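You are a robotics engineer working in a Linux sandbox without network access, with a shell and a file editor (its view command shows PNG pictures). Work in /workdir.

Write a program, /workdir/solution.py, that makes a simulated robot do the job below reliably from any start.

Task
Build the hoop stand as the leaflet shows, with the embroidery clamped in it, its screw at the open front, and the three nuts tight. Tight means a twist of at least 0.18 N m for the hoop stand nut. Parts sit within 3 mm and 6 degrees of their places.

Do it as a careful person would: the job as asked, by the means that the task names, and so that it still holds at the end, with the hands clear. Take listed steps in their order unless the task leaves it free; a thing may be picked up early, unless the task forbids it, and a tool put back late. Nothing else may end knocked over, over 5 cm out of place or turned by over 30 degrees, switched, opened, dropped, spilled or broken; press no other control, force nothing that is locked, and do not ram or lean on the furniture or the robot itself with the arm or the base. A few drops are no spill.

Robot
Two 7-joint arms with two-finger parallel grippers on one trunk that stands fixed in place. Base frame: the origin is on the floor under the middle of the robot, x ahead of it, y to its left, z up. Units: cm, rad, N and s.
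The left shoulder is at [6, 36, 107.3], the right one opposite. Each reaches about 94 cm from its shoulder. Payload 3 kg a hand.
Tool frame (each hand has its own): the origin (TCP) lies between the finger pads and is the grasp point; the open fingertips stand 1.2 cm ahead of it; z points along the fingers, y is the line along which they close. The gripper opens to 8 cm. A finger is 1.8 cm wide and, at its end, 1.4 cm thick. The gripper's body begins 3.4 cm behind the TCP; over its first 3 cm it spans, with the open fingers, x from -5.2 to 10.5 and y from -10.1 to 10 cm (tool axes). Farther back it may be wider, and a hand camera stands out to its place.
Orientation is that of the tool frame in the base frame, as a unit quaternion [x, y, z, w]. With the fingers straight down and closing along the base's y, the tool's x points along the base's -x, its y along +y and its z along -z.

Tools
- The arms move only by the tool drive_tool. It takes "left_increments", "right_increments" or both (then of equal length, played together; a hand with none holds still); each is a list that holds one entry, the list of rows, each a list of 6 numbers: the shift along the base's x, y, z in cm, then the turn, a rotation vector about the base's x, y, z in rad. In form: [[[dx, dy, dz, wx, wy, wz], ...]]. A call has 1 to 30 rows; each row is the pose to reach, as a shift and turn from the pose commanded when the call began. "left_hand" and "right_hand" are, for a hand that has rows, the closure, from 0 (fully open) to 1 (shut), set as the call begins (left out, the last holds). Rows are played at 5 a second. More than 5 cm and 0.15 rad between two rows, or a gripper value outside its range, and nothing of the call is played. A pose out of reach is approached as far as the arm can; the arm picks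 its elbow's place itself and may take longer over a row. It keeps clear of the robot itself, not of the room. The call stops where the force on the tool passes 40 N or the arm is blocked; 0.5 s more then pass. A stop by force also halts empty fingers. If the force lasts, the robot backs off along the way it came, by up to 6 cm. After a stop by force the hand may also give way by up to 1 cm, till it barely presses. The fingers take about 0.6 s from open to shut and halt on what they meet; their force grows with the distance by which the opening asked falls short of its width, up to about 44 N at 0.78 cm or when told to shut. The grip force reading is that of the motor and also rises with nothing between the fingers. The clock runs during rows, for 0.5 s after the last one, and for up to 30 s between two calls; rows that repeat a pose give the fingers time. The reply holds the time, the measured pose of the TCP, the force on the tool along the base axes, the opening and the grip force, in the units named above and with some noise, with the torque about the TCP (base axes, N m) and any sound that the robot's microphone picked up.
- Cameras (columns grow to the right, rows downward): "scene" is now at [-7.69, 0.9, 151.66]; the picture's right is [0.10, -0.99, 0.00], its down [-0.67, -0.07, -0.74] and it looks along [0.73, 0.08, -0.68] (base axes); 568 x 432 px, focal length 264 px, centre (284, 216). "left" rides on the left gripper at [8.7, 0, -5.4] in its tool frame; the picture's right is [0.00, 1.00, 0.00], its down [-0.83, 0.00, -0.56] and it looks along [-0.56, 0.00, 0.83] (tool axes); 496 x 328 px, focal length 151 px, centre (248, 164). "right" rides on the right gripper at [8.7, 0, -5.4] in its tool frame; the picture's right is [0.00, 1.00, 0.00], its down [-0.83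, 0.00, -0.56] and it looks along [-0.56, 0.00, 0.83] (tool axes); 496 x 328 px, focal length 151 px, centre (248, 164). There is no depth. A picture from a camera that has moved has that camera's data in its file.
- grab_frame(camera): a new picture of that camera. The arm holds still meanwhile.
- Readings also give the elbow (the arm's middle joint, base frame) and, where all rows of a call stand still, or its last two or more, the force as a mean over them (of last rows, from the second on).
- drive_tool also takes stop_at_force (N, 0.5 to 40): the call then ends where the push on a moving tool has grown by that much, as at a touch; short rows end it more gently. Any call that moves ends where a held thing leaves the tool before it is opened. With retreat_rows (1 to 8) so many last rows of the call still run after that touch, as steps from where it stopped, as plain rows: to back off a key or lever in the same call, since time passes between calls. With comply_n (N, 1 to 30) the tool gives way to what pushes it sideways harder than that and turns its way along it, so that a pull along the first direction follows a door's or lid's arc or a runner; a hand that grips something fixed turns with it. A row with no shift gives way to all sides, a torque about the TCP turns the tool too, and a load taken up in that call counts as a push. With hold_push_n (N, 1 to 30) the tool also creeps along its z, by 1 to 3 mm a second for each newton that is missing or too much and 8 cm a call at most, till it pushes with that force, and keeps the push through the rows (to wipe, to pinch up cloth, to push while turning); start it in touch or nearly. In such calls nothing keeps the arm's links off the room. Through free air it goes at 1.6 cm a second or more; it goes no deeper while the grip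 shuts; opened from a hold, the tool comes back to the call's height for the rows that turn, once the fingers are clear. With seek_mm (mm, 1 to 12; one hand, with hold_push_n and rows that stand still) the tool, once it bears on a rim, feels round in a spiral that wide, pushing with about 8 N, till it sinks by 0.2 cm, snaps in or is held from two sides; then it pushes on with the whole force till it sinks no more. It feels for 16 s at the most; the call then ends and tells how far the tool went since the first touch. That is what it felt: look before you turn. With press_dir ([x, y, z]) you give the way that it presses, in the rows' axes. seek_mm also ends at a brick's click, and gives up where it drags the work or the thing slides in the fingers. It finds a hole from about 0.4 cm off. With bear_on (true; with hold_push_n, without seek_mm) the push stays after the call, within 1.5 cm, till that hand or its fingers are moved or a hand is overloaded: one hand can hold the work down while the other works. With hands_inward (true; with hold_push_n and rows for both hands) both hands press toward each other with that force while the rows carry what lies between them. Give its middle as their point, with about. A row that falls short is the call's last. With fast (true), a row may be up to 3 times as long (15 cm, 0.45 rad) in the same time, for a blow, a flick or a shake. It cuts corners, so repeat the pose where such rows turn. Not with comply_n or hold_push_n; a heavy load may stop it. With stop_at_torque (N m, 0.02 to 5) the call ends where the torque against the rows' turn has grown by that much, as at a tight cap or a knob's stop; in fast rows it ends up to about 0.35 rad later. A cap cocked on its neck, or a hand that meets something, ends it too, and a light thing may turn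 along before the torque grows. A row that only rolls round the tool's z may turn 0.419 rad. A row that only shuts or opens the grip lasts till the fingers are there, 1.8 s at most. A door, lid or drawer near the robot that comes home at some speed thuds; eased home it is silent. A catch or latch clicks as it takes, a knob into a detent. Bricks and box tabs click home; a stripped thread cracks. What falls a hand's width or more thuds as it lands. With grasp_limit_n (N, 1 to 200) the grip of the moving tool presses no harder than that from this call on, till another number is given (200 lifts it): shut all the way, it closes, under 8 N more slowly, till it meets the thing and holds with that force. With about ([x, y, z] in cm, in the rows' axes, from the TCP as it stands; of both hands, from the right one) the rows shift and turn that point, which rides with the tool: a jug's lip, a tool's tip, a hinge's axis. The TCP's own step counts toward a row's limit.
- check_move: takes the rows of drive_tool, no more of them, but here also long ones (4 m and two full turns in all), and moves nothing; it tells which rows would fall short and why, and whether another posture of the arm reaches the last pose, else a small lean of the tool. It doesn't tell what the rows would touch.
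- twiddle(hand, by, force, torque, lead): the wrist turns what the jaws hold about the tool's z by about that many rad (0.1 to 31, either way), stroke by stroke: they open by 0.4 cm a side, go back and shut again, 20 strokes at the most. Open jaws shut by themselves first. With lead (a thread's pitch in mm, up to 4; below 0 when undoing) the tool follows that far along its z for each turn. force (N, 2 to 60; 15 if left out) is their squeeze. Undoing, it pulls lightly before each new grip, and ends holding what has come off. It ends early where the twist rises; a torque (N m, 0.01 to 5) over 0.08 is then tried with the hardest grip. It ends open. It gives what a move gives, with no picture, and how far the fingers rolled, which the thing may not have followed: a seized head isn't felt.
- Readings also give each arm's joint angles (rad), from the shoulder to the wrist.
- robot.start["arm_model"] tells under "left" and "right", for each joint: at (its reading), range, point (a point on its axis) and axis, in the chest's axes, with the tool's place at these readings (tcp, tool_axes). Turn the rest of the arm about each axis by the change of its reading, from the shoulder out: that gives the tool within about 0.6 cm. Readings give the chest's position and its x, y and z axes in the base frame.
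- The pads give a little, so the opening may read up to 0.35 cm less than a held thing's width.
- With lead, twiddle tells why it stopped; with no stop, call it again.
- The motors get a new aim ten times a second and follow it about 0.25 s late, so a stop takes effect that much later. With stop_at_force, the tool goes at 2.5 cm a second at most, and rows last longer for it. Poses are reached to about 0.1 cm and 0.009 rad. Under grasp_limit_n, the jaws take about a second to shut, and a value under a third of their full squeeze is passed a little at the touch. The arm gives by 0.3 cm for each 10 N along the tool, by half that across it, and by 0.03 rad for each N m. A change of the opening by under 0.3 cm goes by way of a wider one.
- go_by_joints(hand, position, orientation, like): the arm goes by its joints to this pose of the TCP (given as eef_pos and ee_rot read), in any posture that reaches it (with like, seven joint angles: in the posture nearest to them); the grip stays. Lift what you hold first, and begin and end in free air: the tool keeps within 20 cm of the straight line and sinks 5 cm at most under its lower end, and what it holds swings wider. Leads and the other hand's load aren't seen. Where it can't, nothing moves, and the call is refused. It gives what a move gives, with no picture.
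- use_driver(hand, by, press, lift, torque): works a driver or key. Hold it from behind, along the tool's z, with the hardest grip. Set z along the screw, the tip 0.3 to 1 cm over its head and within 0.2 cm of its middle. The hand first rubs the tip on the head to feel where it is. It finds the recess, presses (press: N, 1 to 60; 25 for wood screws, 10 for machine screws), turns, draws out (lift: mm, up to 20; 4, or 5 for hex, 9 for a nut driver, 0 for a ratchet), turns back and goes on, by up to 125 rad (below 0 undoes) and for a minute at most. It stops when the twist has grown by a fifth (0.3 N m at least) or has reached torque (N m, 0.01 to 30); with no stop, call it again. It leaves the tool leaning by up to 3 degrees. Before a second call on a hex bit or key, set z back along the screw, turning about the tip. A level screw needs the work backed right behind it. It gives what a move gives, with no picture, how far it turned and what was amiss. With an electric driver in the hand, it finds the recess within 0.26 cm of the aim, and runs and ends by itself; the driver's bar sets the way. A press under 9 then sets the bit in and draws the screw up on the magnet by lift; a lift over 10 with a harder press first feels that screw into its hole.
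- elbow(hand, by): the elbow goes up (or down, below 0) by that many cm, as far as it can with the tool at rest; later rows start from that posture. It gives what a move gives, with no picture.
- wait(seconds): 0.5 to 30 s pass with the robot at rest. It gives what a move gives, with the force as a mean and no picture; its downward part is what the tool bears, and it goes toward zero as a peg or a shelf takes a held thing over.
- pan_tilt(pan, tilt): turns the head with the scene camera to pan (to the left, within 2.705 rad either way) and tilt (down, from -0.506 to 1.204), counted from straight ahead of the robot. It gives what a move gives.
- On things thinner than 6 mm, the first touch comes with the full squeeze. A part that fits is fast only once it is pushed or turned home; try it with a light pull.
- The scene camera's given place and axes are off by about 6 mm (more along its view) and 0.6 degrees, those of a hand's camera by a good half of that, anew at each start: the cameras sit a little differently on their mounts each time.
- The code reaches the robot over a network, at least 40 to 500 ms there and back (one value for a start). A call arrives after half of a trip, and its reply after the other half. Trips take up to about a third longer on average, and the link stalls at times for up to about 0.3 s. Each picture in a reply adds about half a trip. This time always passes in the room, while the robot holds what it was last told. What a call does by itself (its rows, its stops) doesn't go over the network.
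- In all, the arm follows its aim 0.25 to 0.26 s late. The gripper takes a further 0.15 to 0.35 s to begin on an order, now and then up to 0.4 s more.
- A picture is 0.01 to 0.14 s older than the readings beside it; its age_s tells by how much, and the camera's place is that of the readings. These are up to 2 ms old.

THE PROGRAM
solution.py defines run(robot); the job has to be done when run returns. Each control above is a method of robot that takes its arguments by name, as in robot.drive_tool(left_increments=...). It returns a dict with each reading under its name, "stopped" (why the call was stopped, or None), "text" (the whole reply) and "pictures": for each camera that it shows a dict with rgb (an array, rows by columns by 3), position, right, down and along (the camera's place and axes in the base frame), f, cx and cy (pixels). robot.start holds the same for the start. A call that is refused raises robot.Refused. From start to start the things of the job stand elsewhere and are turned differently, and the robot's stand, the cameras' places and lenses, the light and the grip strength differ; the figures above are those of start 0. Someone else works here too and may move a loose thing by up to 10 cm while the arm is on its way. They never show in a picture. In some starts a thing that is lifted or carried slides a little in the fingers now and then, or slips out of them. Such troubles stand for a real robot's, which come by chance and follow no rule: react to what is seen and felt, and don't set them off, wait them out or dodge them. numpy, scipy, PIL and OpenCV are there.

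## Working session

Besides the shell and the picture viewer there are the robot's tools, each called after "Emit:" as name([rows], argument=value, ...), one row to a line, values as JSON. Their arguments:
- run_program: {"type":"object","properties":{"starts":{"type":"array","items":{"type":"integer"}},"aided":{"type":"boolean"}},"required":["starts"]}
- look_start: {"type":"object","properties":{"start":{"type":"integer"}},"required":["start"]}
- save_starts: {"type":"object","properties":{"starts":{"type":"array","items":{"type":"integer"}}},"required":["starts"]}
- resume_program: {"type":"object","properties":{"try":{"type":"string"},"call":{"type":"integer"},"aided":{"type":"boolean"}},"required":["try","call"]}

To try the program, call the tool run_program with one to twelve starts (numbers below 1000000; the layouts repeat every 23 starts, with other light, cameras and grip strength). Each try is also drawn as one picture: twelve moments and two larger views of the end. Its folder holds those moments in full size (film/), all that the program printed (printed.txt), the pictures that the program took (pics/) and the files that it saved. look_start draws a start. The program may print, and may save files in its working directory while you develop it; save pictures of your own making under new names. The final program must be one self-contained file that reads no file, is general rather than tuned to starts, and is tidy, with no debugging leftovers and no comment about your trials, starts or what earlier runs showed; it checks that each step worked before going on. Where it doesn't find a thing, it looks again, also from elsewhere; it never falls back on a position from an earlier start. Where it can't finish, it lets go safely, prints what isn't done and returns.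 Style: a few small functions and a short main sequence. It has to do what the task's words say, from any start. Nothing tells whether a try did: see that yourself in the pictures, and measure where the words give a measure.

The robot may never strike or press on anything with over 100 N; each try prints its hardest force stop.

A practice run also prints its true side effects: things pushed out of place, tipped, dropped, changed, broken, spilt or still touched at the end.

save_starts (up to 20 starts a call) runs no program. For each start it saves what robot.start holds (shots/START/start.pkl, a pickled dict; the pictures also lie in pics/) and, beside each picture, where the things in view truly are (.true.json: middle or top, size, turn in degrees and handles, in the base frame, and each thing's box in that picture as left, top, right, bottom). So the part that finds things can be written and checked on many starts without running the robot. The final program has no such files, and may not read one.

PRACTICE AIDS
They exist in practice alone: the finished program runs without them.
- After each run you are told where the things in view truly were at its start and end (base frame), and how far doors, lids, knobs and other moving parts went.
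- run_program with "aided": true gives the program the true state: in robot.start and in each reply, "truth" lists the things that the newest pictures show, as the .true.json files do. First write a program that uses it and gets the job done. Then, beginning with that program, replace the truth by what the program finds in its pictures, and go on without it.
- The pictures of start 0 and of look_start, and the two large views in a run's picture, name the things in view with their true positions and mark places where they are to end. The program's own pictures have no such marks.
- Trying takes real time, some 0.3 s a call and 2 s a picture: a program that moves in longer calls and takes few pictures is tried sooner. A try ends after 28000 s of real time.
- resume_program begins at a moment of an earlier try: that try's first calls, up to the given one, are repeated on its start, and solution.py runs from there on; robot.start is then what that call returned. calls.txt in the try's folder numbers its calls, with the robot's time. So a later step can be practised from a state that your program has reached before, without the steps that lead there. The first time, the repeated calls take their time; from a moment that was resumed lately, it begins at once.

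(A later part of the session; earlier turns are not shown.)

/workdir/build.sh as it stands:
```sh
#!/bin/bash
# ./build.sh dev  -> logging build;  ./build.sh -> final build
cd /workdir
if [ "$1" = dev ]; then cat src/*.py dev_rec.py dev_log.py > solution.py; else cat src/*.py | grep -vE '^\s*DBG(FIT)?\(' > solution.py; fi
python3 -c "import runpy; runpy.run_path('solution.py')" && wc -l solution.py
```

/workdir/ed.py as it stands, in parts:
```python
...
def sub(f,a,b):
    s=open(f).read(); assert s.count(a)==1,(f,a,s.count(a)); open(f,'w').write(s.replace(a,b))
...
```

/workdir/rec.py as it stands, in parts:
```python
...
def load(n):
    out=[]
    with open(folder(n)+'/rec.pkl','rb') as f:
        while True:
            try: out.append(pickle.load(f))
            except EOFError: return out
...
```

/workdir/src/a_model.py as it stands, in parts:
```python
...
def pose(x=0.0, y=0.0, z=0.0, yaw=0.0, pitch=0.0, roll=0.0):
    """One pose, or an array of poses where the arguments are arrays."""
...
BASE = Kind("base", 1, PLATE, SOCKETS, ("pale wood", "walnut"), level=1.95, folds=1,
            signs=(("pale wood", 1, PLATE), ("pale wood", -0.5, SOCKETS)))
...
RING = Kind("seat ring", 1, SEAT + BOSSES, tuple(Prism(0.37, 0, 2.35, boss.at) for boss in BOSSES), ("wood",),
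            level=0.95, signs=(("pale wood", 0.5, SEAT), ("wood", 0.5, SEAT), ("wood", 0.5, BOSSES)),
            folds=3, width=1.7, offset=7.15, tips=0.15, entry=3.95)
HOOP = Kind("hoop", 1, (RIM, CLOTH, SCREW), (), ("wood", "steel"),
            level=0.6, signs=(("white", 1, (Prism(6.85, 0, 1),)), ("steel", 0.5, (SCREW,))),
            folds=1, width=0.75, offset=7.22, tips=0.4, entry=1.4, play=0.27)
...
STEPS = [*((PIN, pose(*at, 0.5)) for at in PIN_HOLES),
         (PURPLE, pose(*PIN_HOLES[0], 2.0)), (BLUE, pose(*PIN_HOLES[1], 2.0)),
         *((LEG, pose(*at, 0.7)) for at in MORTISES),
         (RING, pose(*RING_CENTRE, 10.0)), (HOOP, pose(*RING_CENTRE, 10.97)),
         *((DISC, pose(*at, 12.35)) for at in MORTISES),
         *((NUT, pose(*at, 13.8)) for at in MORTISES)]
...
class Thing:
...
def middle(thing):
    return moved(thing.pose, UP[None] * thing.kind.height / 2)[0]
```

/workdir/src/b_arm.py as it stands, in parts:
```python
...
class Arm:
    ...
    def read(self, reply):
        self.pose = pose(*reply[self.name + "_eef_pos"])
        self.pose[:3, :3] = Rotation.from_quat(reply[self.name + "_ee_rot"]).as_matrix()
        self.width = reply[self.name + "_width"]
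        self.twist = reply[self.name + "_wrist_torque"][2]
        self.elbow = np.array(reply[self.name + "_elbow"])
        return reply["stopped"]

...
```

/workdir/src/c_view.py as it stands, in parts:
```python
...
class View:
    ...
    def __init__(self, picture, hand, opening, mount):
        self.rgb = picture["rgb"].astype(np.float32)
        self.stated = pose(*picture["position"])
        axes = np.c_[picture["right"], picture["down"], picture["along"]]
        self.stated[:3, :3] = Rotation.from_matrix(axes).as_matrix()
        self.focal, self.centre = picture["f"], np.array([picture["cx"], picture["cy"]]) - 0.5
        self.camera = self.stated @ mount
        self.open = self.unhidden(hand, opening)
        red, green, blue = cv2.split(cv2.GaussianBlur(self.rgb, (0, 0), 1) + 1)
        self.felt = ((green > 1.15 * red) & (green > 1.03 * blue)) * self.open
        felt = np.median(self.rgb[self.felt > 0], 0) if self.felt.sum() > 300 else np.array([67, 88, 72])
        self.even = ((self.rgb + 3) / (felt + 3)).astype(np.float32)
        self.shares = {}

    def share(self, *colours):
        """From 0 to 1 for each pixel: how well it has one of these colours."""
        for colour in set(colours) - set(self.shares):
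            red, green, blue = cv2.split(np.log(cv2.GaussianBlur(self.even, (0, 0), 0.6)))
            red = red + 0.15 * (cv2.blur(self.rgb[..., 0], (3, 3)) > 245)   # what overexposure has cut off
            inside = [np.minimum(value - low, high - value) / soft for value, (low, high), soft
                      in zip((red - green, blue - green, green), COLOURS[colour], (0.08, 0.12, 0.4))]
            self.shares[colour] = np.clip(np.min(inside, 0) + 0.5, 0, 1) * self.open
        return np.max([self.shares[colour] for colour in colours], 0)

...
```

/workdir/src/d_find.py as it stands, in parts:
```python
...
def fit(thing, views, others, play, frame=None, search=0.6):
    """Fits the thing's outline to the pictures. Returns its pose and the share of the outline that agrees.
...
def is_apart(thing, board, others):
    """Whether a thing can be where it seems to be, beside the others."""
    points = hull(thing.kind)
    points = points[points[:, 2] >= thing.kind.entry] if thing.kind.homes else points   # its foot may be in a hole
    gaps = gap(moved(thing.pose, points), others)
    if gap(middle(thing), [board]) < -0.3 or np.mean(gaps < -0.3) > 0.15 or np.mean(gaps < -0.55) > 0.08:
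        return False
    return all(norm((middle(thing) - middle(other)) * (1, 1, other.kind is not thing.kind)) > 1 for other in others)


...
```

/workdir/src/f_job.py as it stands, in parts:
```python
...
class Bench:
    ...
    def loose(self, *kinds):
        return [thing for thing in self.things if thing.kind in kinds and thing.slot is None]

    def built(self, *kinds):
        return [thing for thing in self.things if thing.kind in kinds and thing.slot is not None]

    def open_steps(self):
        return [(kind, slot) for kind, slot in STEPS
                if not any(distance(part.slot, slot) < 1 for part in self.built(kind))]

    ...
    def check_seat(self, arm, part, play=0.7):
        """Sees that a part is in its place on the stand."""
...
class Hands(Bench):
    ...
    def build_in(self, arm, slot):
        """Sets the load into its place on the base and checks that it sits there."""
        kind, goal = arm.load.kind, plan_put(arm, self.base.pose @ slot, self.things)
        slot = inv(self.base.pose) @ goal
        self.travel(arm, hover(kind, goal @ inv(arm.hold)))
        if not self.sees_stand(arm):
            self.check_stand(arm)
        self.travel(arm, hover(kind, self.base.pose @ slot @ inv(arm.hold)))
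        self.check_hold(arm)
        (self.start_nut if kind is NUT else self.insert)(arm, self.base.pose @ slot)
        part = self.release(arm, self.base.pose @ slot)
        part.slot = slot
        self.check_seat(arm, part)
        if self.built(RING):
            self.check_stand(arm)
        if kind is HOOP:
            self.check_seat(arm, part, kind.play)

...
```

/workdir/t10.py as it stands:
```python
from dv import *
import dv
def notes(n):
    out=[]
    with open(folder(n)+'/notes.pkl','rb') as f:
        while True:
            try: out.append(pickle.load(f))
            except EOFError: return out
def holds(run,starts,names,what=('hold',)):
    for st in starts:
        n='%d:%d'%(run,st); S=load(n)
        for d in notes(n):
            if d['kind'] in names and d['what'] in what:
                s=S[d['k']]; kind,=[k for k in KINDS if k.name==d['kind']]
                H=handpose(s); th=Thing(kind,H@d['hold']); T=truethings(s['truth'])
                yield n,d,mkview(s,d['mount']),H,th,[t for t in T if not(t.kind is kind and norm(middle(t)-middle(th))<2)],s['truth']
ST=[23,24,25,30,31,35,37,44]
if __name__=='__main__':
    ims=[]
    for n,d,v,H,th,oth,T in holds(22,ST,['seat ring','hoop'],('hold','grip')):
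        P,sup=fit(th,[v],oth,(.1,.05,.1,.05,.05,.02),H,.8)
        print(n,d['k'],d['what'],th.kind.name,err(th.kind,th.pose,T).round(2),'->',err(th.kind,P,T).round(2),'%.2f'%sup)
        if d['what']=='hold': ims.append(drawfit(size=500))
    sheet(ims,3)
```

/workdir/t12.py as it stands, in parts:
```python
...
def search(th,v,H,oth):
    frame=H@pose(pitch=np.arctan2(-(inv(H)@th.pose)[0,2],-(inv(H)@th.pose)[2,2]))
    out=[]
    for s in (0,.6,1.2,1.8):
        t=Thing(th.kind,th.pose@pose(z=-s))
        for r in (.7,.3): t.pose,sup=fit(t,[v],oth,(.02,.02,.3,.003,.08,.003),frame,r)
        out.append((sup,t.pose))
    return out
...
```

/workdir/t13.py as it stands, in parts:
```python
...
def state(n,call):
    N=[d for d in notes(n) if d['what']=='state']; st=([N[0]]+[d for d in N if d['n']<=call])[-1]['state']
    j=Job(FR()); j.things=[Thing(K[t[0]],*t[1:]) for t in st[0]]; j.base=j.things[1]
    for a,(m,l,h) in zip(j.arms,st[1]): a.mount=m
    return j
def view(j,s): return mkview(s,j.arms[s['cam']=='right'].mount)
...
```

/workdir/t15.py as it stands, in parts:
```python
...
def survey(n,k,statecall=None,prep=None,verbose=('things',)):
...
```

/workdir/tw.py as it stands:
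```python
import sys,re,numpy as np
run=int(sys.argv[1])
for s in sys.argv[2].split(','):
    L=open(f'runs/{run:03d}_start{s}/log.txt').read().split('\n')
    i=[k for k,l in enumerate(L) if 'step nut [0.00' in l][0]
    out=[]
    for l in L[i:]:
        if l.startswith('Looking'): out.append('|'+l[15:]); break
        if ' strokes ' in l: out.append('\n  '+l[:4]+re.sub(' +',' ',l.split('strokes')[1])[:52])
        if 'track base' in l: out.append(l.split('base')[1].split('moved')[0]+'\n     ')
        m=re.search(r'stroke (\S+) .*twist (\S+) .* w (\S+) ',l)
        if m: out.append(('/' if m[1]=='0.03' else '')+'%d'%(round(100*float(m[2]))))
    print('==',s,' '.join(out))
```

View /workdir/pics/a.png

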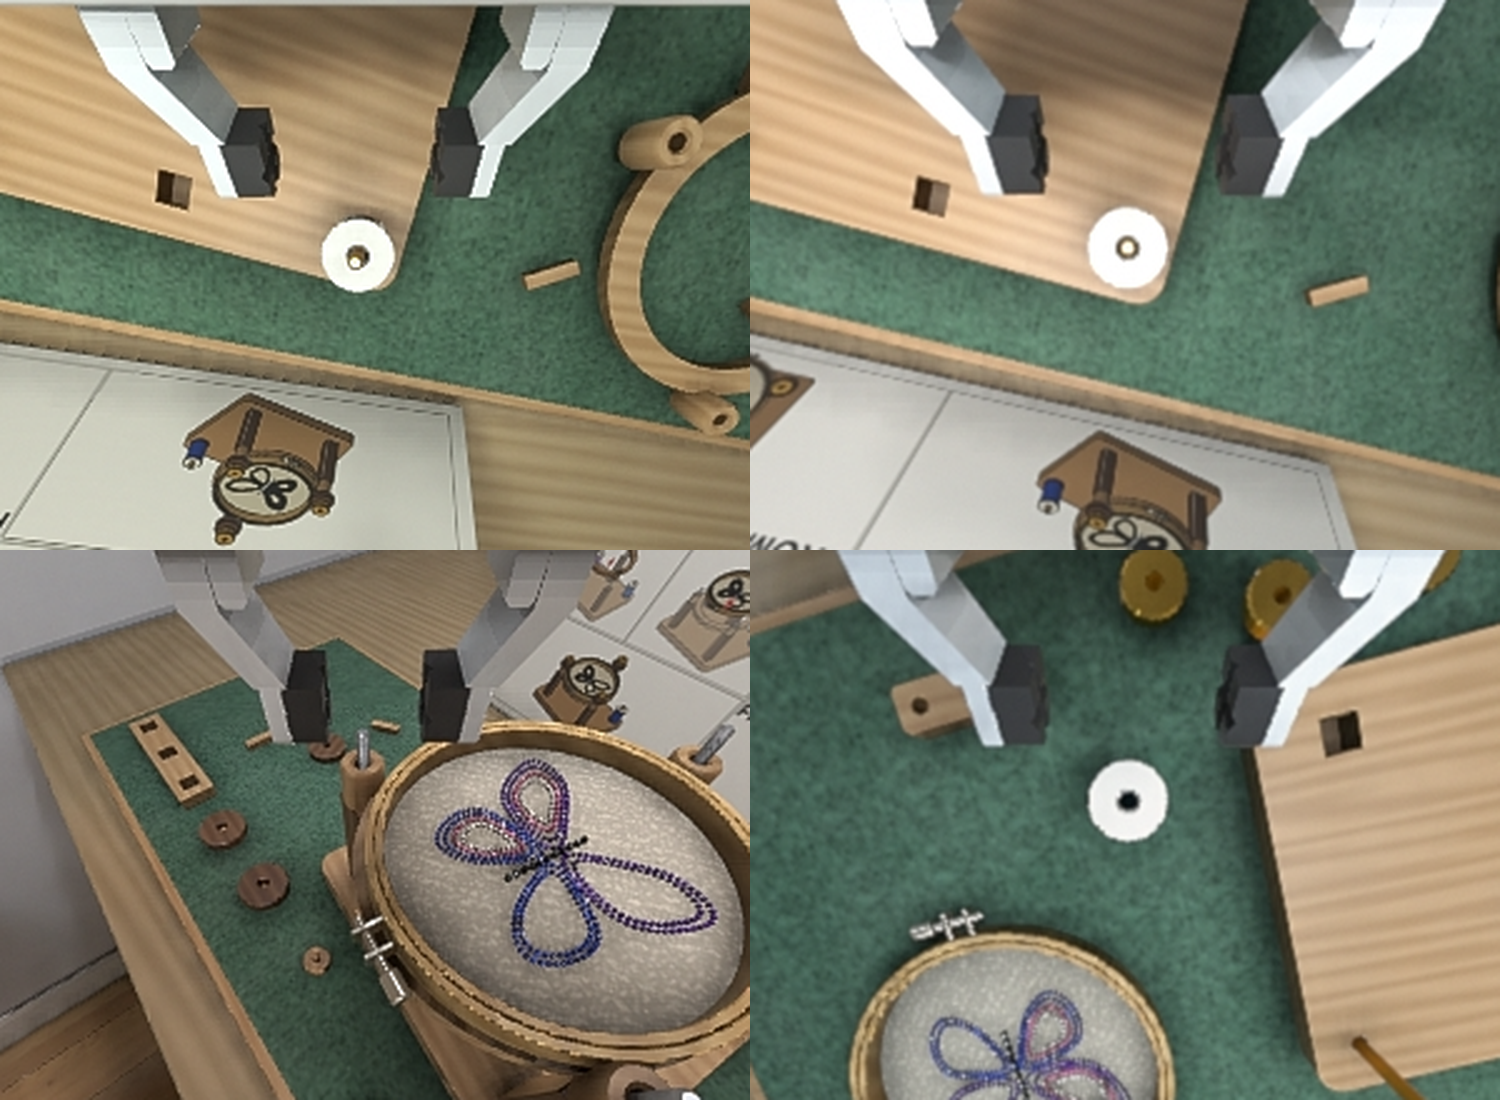

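```bash
cd /workdir && cat > t30.py <<'E'
import re,glob,sys,collections
for run in sys.argv[1:]:
  for f in sorted(glob.glob(f'runs/{run}_start*/log.txt')):
    L=open(f).read().split('\n'); d=collections.defaultdict(list); t=collections.defaultdict(list)
    for a,b in zip(L,L[1:]):
        m=re.search(r'track (\w+).* sup ([\d.]+)',a)
        if m and ' placed ' in b: d[m[1][:3]].append(m[2][2:])
        if m and ' held gripped' in b: t[m[1][:3]].append(m[2][2:])
    print(f[14:17],' '.join(k+':'+','.join(v) for k,v in d.items()),'| take',' '.join(k+':'+min(v) for k,v in t.items()))
E
python3 t30.py 034; grep 'guess hoop' runs/034_start145/log.txt | sed -n 1,8p | cut -c1-120;  grep 'guess hoop' runs/034_start144/log.txt | cut -c1-120; grep -h 'guess hoop' runs/03[234]_start*/log.txt | awk '$8+0>84' | cut -c1-100 | sort -k12 | awk '{print $12}' | tr '\n' ' '
```

```text
138 pin:83,84 pur:64 blu:73 leg:76,85,85 sea:62 hoo:64,78 dis:65,73,72 nut:73,91,86 | take pin:81 pur:61 blu:69 dis:87 nut:72 leg:79 sea:73 hoo:67
139 pin:86,88 pur:89 blu:61 leg:84,76,90 sea:57 hoo:59,56 dis:75,82,86 nut:66,80,85 | take blu:64 pin:86 pur:86 dis:87 leg:83 sea:71 hoo:67 nut:73
140 pin:88,82 pur:92 blu:71 leg:90,87,88 sea:67 hoo:67,77 dis:72,85,82 nut:83,82,87 | take pin:82 pur:92 blu:75 dis:86 nut:85 leg:78 sea:77 hoo:67
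141 pin:84,90 pur:63 blu:70 leg:88,84,89 sea:59 hoo:63,70 dis:82,87,85 nut:85,86,88 | take pin:80 pur:65 blu:49 dis:83 leg:82 sea:70 hoo:66 nut:80
142 pin:63,91 pur:61 blu:58 leg:87,88,86 sea:61 hoo:61,76 dis:78,82,80 nut:80,86,87 | take pur:52 pin:59 blu:62 dis:85 nut:73 leg:75 sea:74 hoo:65
143 pin:80,91 pur:65 blu:72 leg:89,81,81 sea:66 hoo:64,77 dis:72,79,78 nut:74,91,81 | take pin:88 pur:72 blu:73 dis:84 leg:75 sea:76 hoo:73 nut:78
144 pin:88,89 pur:74 blu:86 leg:84,83,81 sea:64 hoo:67,77 dis:72,84,73 nut:84,82,87 | take blu:69 pin:86 pur:57 dis:89 nut:74 leg:83 sea:68 hoo:64
145 pin:86,77 pur:89 blu:70 leg:86,87,80 sea:65 hoo:43 | take nut:85 pin:80 pur:91 blu:60 dis:88 leg:86 sea:76 hoo:63
146 pin:73,88 pur:35 | take pin:78 pur:72
147 pin:86,84 pur:68 blu:69 leg:86,93,85 sea:66 hoo:66,74 dis:76,86,84 nut:88,88,81 | take pin:83 pur:66 blu:70 dis:87 nut:89 leg:82 sea:66 hoo:69
148 pin:91,83 pur:20 | take pin:82 pur:69
149 pin:82,80 pur:71 blu:71 leg:75,91,88 sea:71 hoo:70,69 dis:78,86,78 nut:73,80,83 | take blu:74 pin:85 pur:74 dis:85 nut:71 leg:75 sea:74 hoo:65
  47    84s p15 guess hoop [82.84 -32.58 75.00] moved 0.00 sup 0.87  
  47    84s p15 guess hoop [94.55 -23.97 75.60] moved 0.00 sup 0.16  
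 321   744s p78 guess hoop [74.53 -10.46 85.89] moved 0.00 sup 0.70  
 321   744s p78 guess hoop [74.53 -10.46 85.89] moved 0.00 sup 0.70  
 321   744s p78 guess hoop [74.47 -10.49 86.39] moved 0.00 sup 0.39  
 321   744s p78 guess hoop [74.57 -10.43 86.49] moved 0.00 sup 0.45  
 321   744s p78 guess hoop [74.59 -10.43 86.48] moved 0.00 sup 0.46  
 321   744s p78 guess hoop [74.53 -10.46 85.89] moved 0.00 sup 0.71  
  48    79s p15 guess hoop [82.73 -22.44 75.00] moved 0.00 sup 0.84  
  48    79s p15 guess hoop [67.19 -23.43 74.38] moved 0.00 sup 0.14  
 164   353s p42 guess hoop [83.00 -22.29 75.42] moved 0.00 sup 0.16  
 164   353s p42 guess hoop [77.69 -24.25 75.00] moved 0.00 sup 0.84  
 164   353s p42 guess hoop [61.18 -26.09 74.12] moved 0.00 sup 0.13  
0.02 0.02 0.02 0.04 0.11 0.14 0.18 0.39 0.45 0.46 0.49 0.49 0.67 0.67 0.69 0.69 0.69 0.70 0.70 0.70 0.70 0.71 0.71 0.71 0.71 0.71 0.72 0.72 
```

```bash
cd /workdir && for s in 140 142 144; do echo == $s; n=$(grep -n 'did not get through' runs/034_start$s/log.txt | head -1 | cut -d: -f1); sed -n "$((n-5)),$((n+1))p" runs/034_start$s/log.txt | cut -c1-170; done; grep -c insist runs/034_start*/log.txt | tr '\n' ' '; python3 tw.py 34 138,139,140,141,142,143,144,147,149 | cut -c1-260 | tail -60
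```

```text
== 140
 281   750s p63 track base [77.69 2.15 75.02] moved 0.07 sup 0.94  
 282   750s p64 track hoop [75.64 2.23 85.99] moved 0.07 sup 0.77  
 282   750s p64 placed hoop seen [0.02 0.07 0.00] 
 282   750s p64 step disc [6.73 0.00 12.35] -----------
 282   750s p64 plan right [65.61 12.63 76.94 2.62 0.75 0.00] [84.42 2.11 88.71 3.14 0.75 0.00] 1.64
Looking again: the right hand did not get through
 326   854s p78 guess base [77.66 2.19 75.00] moved 0.00 sup 0.75  
== 142
 380   937s p82 track base [77.42 2.17 75.02] moved 0.12 sup 0.93  
 381   937s p83 track hoop [75.31 2.15 85.99] moved 0.07 sup 0.76  
 381   937s p83 placed hoop seen [-0.04 -0.06 -0.00] 
 381   937s p83 step disc [6.73 0.00 12.35] -----------
 381   937s p83 plan right [65.55 12.67 76.94 2.62 0.75 0.00] [84.15 2.06 88.71 3.12 0.75 0.00] 1.63
Looking again: the right hand did not get through
 400   979s p87 elbow left [ 29.  32. 130.] [ 29.  32. 130.]
== 144
 382   858s p84 track base [77.37 2.34 75.00] moved 0.02 sup 0.95  
 383   858s p85 track hoop [75.32 2.30 85.97] moved 0.07 sup 0.77  
 383   858s p85 placed hoop seen [0.02 -0.07 -0.00] 
 383   858s p85 step disc [6.73 0.00 12.35] -----------
 383   858s p85 plan right [65.43 12.68 76.94 2.62 0.75 0.00] [84.10 2.25 88.69 3.13 0.75 0.00] 1.63
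Looking again: the right hand did not get through
 402   896s p89 elbow left [ 29.  32. 130.] [ 29.  32. 130.]
runs/034_start138/log.txt:0 runs/034_start139/log.txt:0 runs/034_start140/log.txt:0 runs/034_start141/log.txt:0 runs/034_start142/log.txt:0 runs/034_start143/log.txt:0 runs/034_start144/log.txt:0 runs/034_start145/log.txt:0 runs/034_start146/log.txt:0 runs/034_start147/log.txt:0 runs/034_start148/log.txt:0 runs/034_start149/log.txt:0    963 left [84.07 1.79 90.02 0.26 -0.6 0. ] 1.30899693899  [77.38 2.19 75.00] 
      /19 9 11 27 22 20 21 23 25 34 
   984 left [71.18 10.03 89.72 1.05 0. 0. ] 2.617993877991  [77.60 2.24 75.01] 
      /28 27 32 
   997 right [70.78 -5.08 89.73 1.57 0. 0. ] 2.61799387799  [77.61 2.11 75.01] 
      /27 31 37 
  1013 left [84.33 1.77 90.02 0.26 -0.6 0. ] 1.30899693899  [77.59 2.21 75.01] 
      /9 18 12 10 10 -2 8 17 15 25 28 31
== 143 
   957 left [70.93 10.01 90.3 1.05 0. 0. ] 2.6179938779914  [77.26 2.35 75.00] 
      /13 12 11 14 8 5 2 11 16 20 14 18 22 24 25 27 
   983 right [70.72 -5.21 89.72 1.57 0. 0. ] 2.61799387799  [77.30 2.36 75.00] 
      /13 11 13 7 7 5 6 15 15 21 20 25 25 26 
  1010 left [84.03 2.28 89.99 0.26 -0.45 0. ] 1.3089969389  [77.28 2.35 75.00] 
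      /5 13 23 26 22 31 
  1027 left [70.89 10.04 89.72 1.05 0. 0. ] 2.617993877991  [77.29 2.37 75.00] 
      /26 19 31 
  1040 right [70.74 -5.18 89.72 1.57 0. 0. ] 2.61799387799  [77.29 2.39 75.00] 
      /21 28 21 27 
  1058 left [84.01 2.26 89.99 0.26 -0.45 0. ] 1.3089969389  [77.25 2.41 75.00] 
      /10 9 1 10 14 25 22 31
== 144 
   911 left [70.93 10.01 90.3 1.05 0. 0. ] 2.6179938779914  [77.17 2.31 75.00] 
      /19 20 18 19 26 17 27 22 26 
   930 right [70.53 -5.16 89.72 1.57 0. 0. ] 2.61799387799  [77.17 2.35 75.00] 
      /17 20 19 21 14 13 9 4 0 -2 8 12 19 21 13 20 27 28 
   962 left [83.89 2.2 90. 0.26 -0.45 0. ] 1.3089969389957  [77.06 2.18 75.00] 
      /26 36 23 
   976 left [70.79 9.96 89.72 1.05 0. 0. ] 2.6179938779914  [77.06 2.18 75.00] 
      /17 6 13 7 3 6 10 17 24 24 31 
   997 left [70.37 -5.25 89.72 1.05 0. 0. ] 2.617993877991  [77.06 2.21 75.00] 
      /24 34 31 
  1011 left [83.79 2.02 89.99 0.26 -0.45 0. ] 1.3089969389  [76.99 2.22 75.00] 
      /18 25 40
== 147 
   750 right [71.19 -9.95 90.3 1.57 0. 0. ] 2.617993877991  [77.94 -2.60 75.00] 
      /11 11 14 17 12 6 10 1 2 2 5 11 16 18 21 19 16 22 25 25 28 
   783 left [71.72 5.23 89.72 1.05 0. 0. ] 2.6179938779914  [77.87 -2.53 75.00] 
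      /15 19 14 16 10 9 4 7 2 9 14 15 23 19 25 26 24 
   811 right [84.6 -2.75 90.01 1.05 -0.6 -0. ] 1.308996938  [77.90 -2.56 75.00] 
      /-2 8 11 24 19 11 27 18 18 25 27 26 
   836 right [71.2 -9.98 89.72 1.57 0. 0. ] 2.617993877991  [78.08 -2.59 74.99] 
      /3 14 20 29 30 
   852 left [71.95 5.31 89.71 1.05 0. 0. ] 2.6179938779914  [78.00 -2.58 75.00] 
      /21 22 30 
   867 right [84.72 -2.85 90.01 1.05 -0.6 -0. ] 1.30899693  [78.04 -2.61 74.99] 
      /17 15 13 12 12 12 8 -4 -4 12 19 19 26 29
== 149 
   772 left [71.16 12.31 90.3 1.31 0. 0. ] 2.6179938779914  [77.64 4.73 75.00] 
      /11 5 4 12 16 19 21 23 20 19 22 24 30 
   796 left [71.11 -2.84 89.72 1.05 0. 0. ] 2.617993877991  [77.70 4.74 75.00] 
      /11 9 5 12 8 11 11 15 12 18 19 20 21 28 27 
   822 left [84.43 4.62 89.99 0.26 -0.45 0. ] 1.3089969389  [77.70 4.70 75.00] 
      /12 17 27 27 24 
   837 left [71.35 12.42 89.72 1.31 0. 0. ] 2.617993877991  [77.84 4.67 75.00] 
      /26 25 29 
   851 left [71.23 -2.83 89.72 1.05 0. 0. ] 2.617993877991  [77.92 4.68 75.00] 
      /33 33 27 
   866 left [84.65 4.52 89.99 0.26 -0.45 0. ] 1.3089969389  [77.92 4.68 75.00] 
      /12 5 11 14 28 28 24
```

```bash
cd /workdir && sed -n 280,292p runs/034_start140/calls.txt | cut -c1-260; sed -n 380,390p runs/034_start142/calls.txt | cut -c1-260; cat dev_rec.py | head -50
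```

```text
280 749.8 s drive_tool
281 750.3 s grab_frame
282 751.0 s grab_frame
283 755.1 s drive_tool
284 758.1 s drive_tool
285 759.3 s drive_tool
286 762.8 s drive_tool
287 766.4 s drive_tool
288 770.7 s drive_tool
289 771.2 s grab_frame
290 774.2 s drive_tool
291 777.0 s drive_tool
292 777.5 s grab_frame
380 937.4 s grab_frame
381 937.7 s grab_frame
382 941.4 s drive_tool
383 944.1 s drive_tool
384 945.0 s drive_tool
385 948.3 s drive_tool
386 951.6 s drive_tool
387 955.6 s drive_tool
388 955.8 s grab_frame
389 958.4 s drive_tool
390 960.9 s drive_tool


import pickle as _pickle
CAP = 4500; import time as _time; _T0 = _time.time()
class Recorder:
    def __init__(s, robot):
        s._r = robot; s.start = robot.start; s.Refused = robot.Refused; s.n = 0; s.st = ''; s.tag = ''; s.last = robot.start; s.truth = robot.start.get('truth', [])
        s.f = open('rec.pkl', 'wb'); s.k = 0; s.g = open('notes.pkl', 'wb'); s.seen = set()
    def note(s, d): _pickle.dump(d, s.g); s.g.flush()
    def __getattr__(s, name):
        fn = getattr(s._r, name)
        def call(**kw):
            s.n += 1
            if s.last["t"] > CAP or s.n > 2800 or _time.time() - _T0 > 78 * 60: raise TimeoutError('dev cap')
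            r = fn(**kw)
            if 'truth' in r: s.truth = r['truth']
            if 'left_width' in r: s.last = r
            for l in r['text'].split('\n'):
                if ('sound' in l or 'heard' in l or 'hardest' in l or 'stops so far' in l) and (l not in s.seen or 'so far' not in l): s.seen.add(l); print('%4d NOTE' % s.n, l[:160])
            if r.get('stopped') and name == 'drive_tool' and 'as was asked' not in r['stopped']: print('%4d STOP' % s.n, str(r['stopped'])[:130])
            if name == 'grab_frame':
                c = kw['camera']
                _pickle.dump(dict(k=s.k, n=s.n, tag=s.tag, cam=c, pic=r['pictures'][c], truth=r.get('truth'), last={k: v for k, v in s.last.items() if k.startswith(c) or k == 't'}), s.f); s.f.flush(); s.k += 1
            return r
        return call
```

```bash
cd /workdir && cp -r src old/src34 && cat ed.py && cat > e.py <<'E'
from ed import *
sub(C,'''        self.shares = {}
''','''        self.burnt = cv2.blur(self.rgb, (3, 3)) > 245
        self.shares = {}
''')
sub(C,'''            red = red + 0.15 * (cv2.blur(self.rgb[..., 0], (3, 3)) > 245)   # what overexposure has cut off
''','''            red = red + 0.15 * self.burnt[..., 0] * ("wood" in colour)  # what overexposure has cut off
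''')
sub(C,'''            self.shares[colour] = np.clip(np.min(inside, 0) + 0.5, 0, 1) * self.open
''','''            least = self.burnt[..., 1:].all(-1) * (colour == "white")
            self.shares[colour] = np.clip(np.min(inside, 0) + 0.5, least, 1).astype(np.float32) * self.open
''')
sub(D,'''    return all(norm((middle(thing) - middle(other)) * (1, 1, other.kind is not thing.kind)) > 1 for other in others)
''','''    rivals = [other for other in others if other.slot is None or abs(other.kind.height - thing.kind.height) < 0.6]
    return all(norm((middle(thing) - middle(other)) * (1, 1, other.kind is not thing.kind)) > 1 for other in rivals)
''')
sub(J,'''        self.check_seat(arm, part)
        if self.built(RING):''','''        if kind is not HOOP:    # its seat shows better from in front
            self.check_seat(arm, part)
        if self.built(RING):''')
E
python3 e.py && ./build.sh dev && cat dv.py t10.py | head -50
cat > t31.py <<'E'
# every recorded later survey: un-build the last built part and see whether the survey takes it back
from t15 import *
import re
def cases(run):
    for f in sorted(glob.glob(f'runs/{run:03d}_start*/log.txt')):
        n=f'{run}:'+f.split('start')[1].split('/')[0]; seen=set()
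        for l in [l for l in open(f) if ' things ' in l][1:]:
            k=int(l.split()[2][1:]); c=int(l.split()[0]); j=state(n,c-1); o=len(j.open_steps())
            if o<15 and o not in seen: seen.add(o); yield n,k,o
def prep(j):
    kind=STEPS[14-len(j.open_steps())][0]; p=j.built(kind)[-1]; p.slot=None
if __name__=='__main__':
    C=[c for r in sys.argv[2:] for c in cases(int(r))]
    for n,k,o in C[int(sys.argv[1])::2]:
        j=survey(n,k,None,prep,verbose=()); print('   ',k,STEPS[14-o][0].name,'OK' if len(j.open_steps())==o else 'DIFF %d'%(len(j.open_steps())-o),flush=True)
E
export OMP_NUM_THREADS=1; (timeout 400 python3 t31.py 0 34 33 > /tmp/a0.txt 2>&1 & timeout 400 python3 t31.py 1 34 33 > /tmp/a1.txt 2>&1; wait); cat /tmp/a0.txt /tmp/a1.txt | paste - - | cut -c1-150
```

```text
A,B,C,D,P,J=['/workdir/src/'+f+'.py' for f in ('a_model','b_arm','c_view','d_find','e_plan','f_job')]
def sub(f,a,b):
    s=open(f).read(); assert s.count(a)==1,(f,a,s.count(a)); open(f,'w').write(s.replace(a,b))
def between(f,a,b,new):
    s=open(f).read(); i=s.index(a); j=s.index(b,i) if b else len(s); open(f,'w').write(s[:i]+new+s[j:])
1666 solution.py
import sys,time,os,pickle
from rec import *
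np.set_printoptions(suppress=True,precision=3,linewidth=170)
def DBG(*a): print(*a)
for f in sorted(glob.glob('/workdir/src/*.py')): exec(compile(open(f).read(),f,'exec'))
SUR=['19:%d'%s for s in [92, 96, 98, 99, 104, 106, 107, 108, 109, 111, 113, 114]]+['18:100']
def handpose(s):
    T=pose(*s['last'][s['cam']+'_eef_pos']); T[:3,:3]=Rotation.from_quat(s['last'][s['cam']+'_ee_rot']).as_matrix(); return T
def mkview(s,mount=np.eye(4)): return View(s['pic'],handpose(s),s['last'][s['cam']+'_width'],mount)
def alltruth(S):
    T={}
    for s in S:
        for t in s['truth'] or []:
            if not any(k[0]==t['name'] and norm(np.array(k[1])-t['centre'])<.5 for k in T): T[(t['name'],tuple(t['centre']))]=t
    return list(T.values())
def trueboard(S):
    T=alltruth(S); p=np.mean([t['centre'] for t in T if 'pin' in t['name']],0); l=np.mean([t['centre'] for t in T if 'leg' in t['name']],0)
    return pose(p[0],p[1],75,heading(l-p)-np.pi/2)@pose(10.5,21.2,0)
def mounts(n,S):
    f=folder(n)+'/mounts.pkl'
    if not os.path.exists(f):
        pickle.dump({c:calibrate([mkview(s) for s in S if s['cam']==c],trueboard(S)) for c in ('left','right')},open(f,'wb'))
    return pickle.load(open(f,'rb'))
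def views(n):
    S=load(n); M=mounts(n,S); return S,[mkview(s,M[s['cam']]) for s in S]
FITS=[]
def DBGFIT(l): FITS[:]=[l]
def drawfit(k=0,size=300,l=None):
    l=l or FITS[0]; view,points,normals,found,worth,_=l['seen'][k]
    px=view.pixels(moved(l['trials'][0],points)); c=(px.min(0)+px.max(0))/2; h=(px.max(0)-px.min(0)).max()/2+6; z=size/2/h
    A=np.array([[-z,0,size/2+z*c[0]],[0,-z,size/2+z*c[1]]]); im=cv2.warpAffine(view.rgb,A,(size,size),flags=cv2.INTER_CUBIC).clip(0,255).astype(np.uint8)
    for p,q,w in zip(px@A[:,:2].T+A[:,2],found@A[:,:2].T+A[:,2],worth):
        cv2.line(im,tuple(p.round().astype(int)),tuple(q.round().astype(int)) if w>.2 else tuple(p.round().astype(int)),(0,255,255) if w>.5 else (255,0,0))
    return im
NAMES={'base':'stand base','pin':'pin','purple reel':'purple','blue reel':'blue','leg':'leg','seat ring':'ring','hoop':'beaded','disc':'disc','nut':'stand nut'}

def err(kind,P,T):
    """error of pose P against nearest truth: dx,dy,dz,dyaw(deg),dtilt"""
    best=None
    for t in T:
        if NAMES[kind.name] not in t['name']: continue
        y=np.radians(t['yaw']+90); c=np.array(t['centre'],float)
        c[:2]+=np.array([np.cos(y),np.sin(y)])*{'seat ring':-.95,'hoop':.6}.get(kind.name,0)
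        d=moved(P,np.array([[0,0,kind.height/2]]))[0]-c
        e=np.r_[d,np.degrees(wrapped(heading(P[:2,0])-y,2*np.pi/kind.folds)) if kind.folds else 0,np.degrees(np.arccos(min(1,P[2,2])))-t['tilt']]
        if best is None or norm(d)<norm(best[:3]): best=e
    return best if best is not None else np.full(5,99.)
def runviews(n):
    """views of a run of the real program (mounts from its first survey)"""
    S=load(n); f=folder(n)+'/mounts.pkl'
34:140 time 6.1 open ['disc', 'disc'] 17	    78 hoop OK
34:142 time 6.1 open ['disc', 'disc'] 17	    97 hoop OK
34:143 time 65.6 open ['leg', 'seat ring'] 17	    75 leg OK
34:144 time 13.5 open ['pin', 'purple reel'] 17	    42 pin OK
34:145 time 23.3 open ['seat ring', 'hoop'] 15	    78 seat ring DIFF 1
34:148 time 14.2 open ['purple reel', 'blue reel'] 17	    47 pin OK
33:230 time 10.9 open ['pin', 'pin'] 17	    97 leg DIFF 1
33:231 time 12.7 open ['pin', 'pin'] 16	    105 seat ring DIFF 1
33:233 time 19.0 open ['pin', 'purple reel'] 17	    56 pin OK
33:233 time 70.9 open ['leg', 'leg'] 17	    103 blue reel OK
33:233 time 9.1 open ['leg', 'seat ring'] 17	    205 leg OK
33:234 time 11.9 open ['pin', 'pin'] 16	    120 seat ring DIFF 1
33:236 time 11.3 open ['pin', 'pin'] 17	    71 leg DIFF 1
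33:236 time 13.4 open ['pin', 'pin'] 16	    120 seat ring DIFF 1
33:237 time 8.4 open ['pin', 'pin'] 17	    61 leg DIFF 1
33:237 time 4.2 open ['pin', 'pin'] 17	    118 hoop DIFF 1
33:239 time 11.8 open ['pin', 'pin'] 17	    92 leg DIFF 1
33:240 time 11.9 open ['pin', 'pin'] 17	    71 leg DIFF 1
33:240 time 3.8 open ['pin', 'pin'] 17	    144 hoop DIFF 1
33:242 time 12.8 open ['purple reel', 'blue reel'] 17	    73 pin OK
34:141 time 2.4 open ['nut', 'nut'] 17	    92 disc OK
34:143 time 15.6 open ['blue reel', 'leg'] 17	    52 purple reel OK
34:143 time 2.1 open ['nut', 'nut'] 17	    139 disc OK
34:144 time 5.6 open ['disc', 'disc'] 17	    99 hoop OK
34:146 time 12.8 open ['purple reel', 'blue reel'] 17	    47 pin OK
33:230 time 11.2 open ['pin', 'pin'] 17	    71 leg DIFF 1
33:231 time 7.6 open ['pin', 'pin'] 17	    71 leg DIFF 1
33:231 time 9.1 open ['pin', 'pin'] 17	    162 hoop DIFF 1
33:233 time 14.1 open ['purple reel', 'blue reel'] 17	    77 pin OK
33:233 time 71.3 open ['leg', 'leg'] 17	    158 leg OK
33:234 time 7.7 open ['pin', 'pin'] 17	    86 leg DIFF 1
33:234 time 3.0 open ['pin', 'pin'] 17	    175 hoop DIFF 1
33:236 time 7.5 open ['pin', 'pin'] 17	    98 leg DIFF 1
33:236 time 3.7 open ['pin', 'pin'] 17	    159 hoop DIFF 1
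33:237 time 8.3 open ['pin', 'pin'] 16	    95 seat ring DIFF 1
33:239 time 11.1 open ['pin', 'pin'] 16	    71 leg DIFF 1
33:239 time 11.0 open ['pin', 'pin'] 16	    113 leg DIFF 1
33:240 time 8.4 open ['pin', 'pin'] 16	    105 seat ring DIFF 1
33:242 time 19.5 open ['pin', 'purple reel'] 17	    52 pin OK
33:242 time 13.8 open ['blue reel', 'leg'] 17	    93 purple reel OK
33:242 time 73.8 open ['leg', 'leg'] 17	    138 leg OK
33:243 time 14.9 open ['purple reel', 'blue reel'] 17	    77 pin OK
33:248 time 11.9 open ['pin', 'pin'] 17	    68 leg DIFF 1
33:248 time 3.8 open ['pin', 'pin'] 17	    206 hoop DIFF 1
```

```bash
cd /workdir && cat > t32.py <<'E'
from t31 import *
def at_goal(j):
    kind,slot=j.open_steps()[0]; p=j.loose(kind)[0]; p.pose=j.base.pose@slot
if sys.argv[1]=='0':
    for n,k,c in (('34:145',78,270),('34:146',47,140),('34:148',47,135),('34:145',92,270),('34:146',61,140),('34:148',89,135)):
        j=survey(n,k,c,at_goal,verbose=())
    import re
    for f in sorted(glob.glob('runs/03[24]_start*/log.txt')):
        n=f[6:8]+':'+f.split('start')[1].split('/')[0]; S=load(n); o=n
        L=open(f).read().split('\n')
        for a,b in zip(L,L[1:]):
            m=re.search(r'p(\d+) track (\w+ reel) \[(.*?)\].* sup ([\d.]+)',a)
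            if m and (' placed ' in b or 'held gripped' in b) and 'lying' not in a:
                s=S[int(m[1])]; j=state(n,s['n']); t=Thing(K[m[2]],pose(*map(float,m[3].split())))
                o+=' %s>%.2f'%(m[4],fit(t,[view(j,s)],[x for x in j.things if x.kind is not t.kind and x.kind is not BASE],(.3,.3,.01,0,0,0),pose(*middle(t)),.3)[1])
        print(o)
else:
    del STEPS[:4]
    def prep(j):
        kind=STEPS[10-len(j.open_steps())][0]; p=j.built(kind)[-1]; p.slot=None; print(kind.name,len(j.open_steps())-1,end=' ')
    for n,k in (('33:231',105),('33:234',120),('33:236',120),('33:237',95),('33:240',105),('33:237',118),('33:240',144),('33:231',162),('33:234',175),('33:236',159),('33:248',206),('33:239',113)):
        j=survey(n,k,None,prep,verbose=()); print('   ',len(j.open_steps()))
    for n,k in (('33:231',105),('33:234',120),('33:236',120),('33:237',95),('33:240',105)):
        j=survey(n,k,None,at_goal,verbose=()); print([p.pose[:3,3] for p in j.loose(HOOP)])
E
export OMP_NUM_THREADS=1; (timeout 300 python3 t32.py 0 > /tmp/a0.txt 2>&1 & timeout 300 python3 t32.py 1 > /tmp/a1.txt 2>&1; wait); cat /tmp/a0.txt; cat /tmp/a1.txt | paste - - | cut -c1-150
```

```text
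34:145 time 7.1 open ['hoop', 'disc'] 17
34:146 time 13.0 open ['blue reel', 'leg'] 17
34:148 time 12.4 open ['blue reel', 'leg'] 17
34:145 time 6.6 open ['disc', 'disc'] 17
34:146 time 12.6 open ['blue reel', 'leg'] 17
34:148 time 12.6 open ['blue reel', 'leg'] 17
32:115 0.66>0.66 0.69>0.66 0.61>0.61 0.68>0.68
32:116 0.67>0.68
32:117 0.93>0.93 0.85>0.86 0.75>0.74 0.72>0.69
32:118 0.64>0.64 0.66>0.66 0.48>0.47 0.63>0.62
32:119 0.66>0.67 0.66>0.65 0.65>0.67 0.69>0.68 0.75>0.76
32:122 0.84>0.84 0.88>0.90 0.68>0.69 0.71>0.70
32:123 0.65>0.66 0.87>0.89 0.87>0.89 0.66>0.65
32:125 0.67>0.65 0.87>0.87 0.83>0.83 0.76>0.76 0.66>0.68
32:127 0.72>0.72 0.73>0.73 0.73>0.77 0.73>0.73
32:129 0.71>0.70 0.92>0.92 0.90>0.91 0.64>0.65 0.68>0.69
32:130 0.90>0.90 0.70>0.69 0.68>0.68 0.88>0.88 0.74>0.76
32:132 0.70>0.70 0.72>0.71 0.70>0.68 0.76>0.73
34:138 0.61>0.60 0.64>0.63 0.69>0.68 0.73>0.71
34:139 0.65>0.64 0.86>0.85 0.89>0.88 0.64>0.69 0.61>0.61
34:140 0.92>0.92 0.92>0.91 0.75>0.77 0.71>0.68
34:141 0.65>0.67 0.63>0.64 0.49>0.71 0.70>0.67
34:142 0.62>0.62 0.52>0.57 0.61>0.63 0.62>0.61 0.58>0.70
34:143 0.72>0.70 0.65>0.67 0.73>0.71 0.72>0.73
34:144 0.69>0.70 0.70>0.70 0.57>0.73 0.74>0.72 0.84>0.83 0.86>0.86
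34:145 0.91>0.90 0.89>0.89 0.60>0.70 0.70>0.71
34:146 0.72>0.73 0.82>0.86 0.35>0.80
34:147 0.66>0.66 0.68>0.69 0.70>0.69 0.69>0.69
34:148 0.69>0.69 0.90>0.92 0.20>0.92
34:149 0.74>0.76 0.74>0.75 0.75>0.74 0.71>0.72 0.76>0.79 0.71>0.64
disc 3 33:231 time 9.3 open ['nut', 'nut'] 17	    3
disc 3 33:234 time 3.6 open ['nut', 'nut'] 17	    3
disc 3 33:236 time 3.8 open ['nut', 'nut'] 17	    3
disc 3 33:237 time 3.7 open ['nut', 'nut'] 17	    3
disc 3 33:240 time 3.7 open ['nut', 'nut'] 17	    3
nut 2 33:237 time 21.3 open ['nut', 'nut'] 17	    3
nut 2 33:240 time 3.3 open ['nut', 'nut'] 17	    2
nut 2 33:231 time 9.7 open ['nut', 'nut'] 17	    2
nut 2 33:234 time 2.7 open ['nut', 'nut'] 17	    2
nut 2 33:236 time 3.2 open ['nut', 'nut'] 17	    2
nut 2 33:248 time 3.4 open ['nut', 'nut'] 17	    2
disc 4 33:239 time 7.1 open ['disc', 'nut'] 16	    4
33:231 time 8.5 open ['nut', 'nut'] 17	[]
33:234 time 3.6 open ['nut', 'nut'] 17	[]
33:236 time 3.4 open ['nut', 'nut'] 17	[]
33:237 time 3.5 open ['nut', 'nut'] 17	[]
33:240 time 3.3 open ['nut', 'nut'] 17	[]
```

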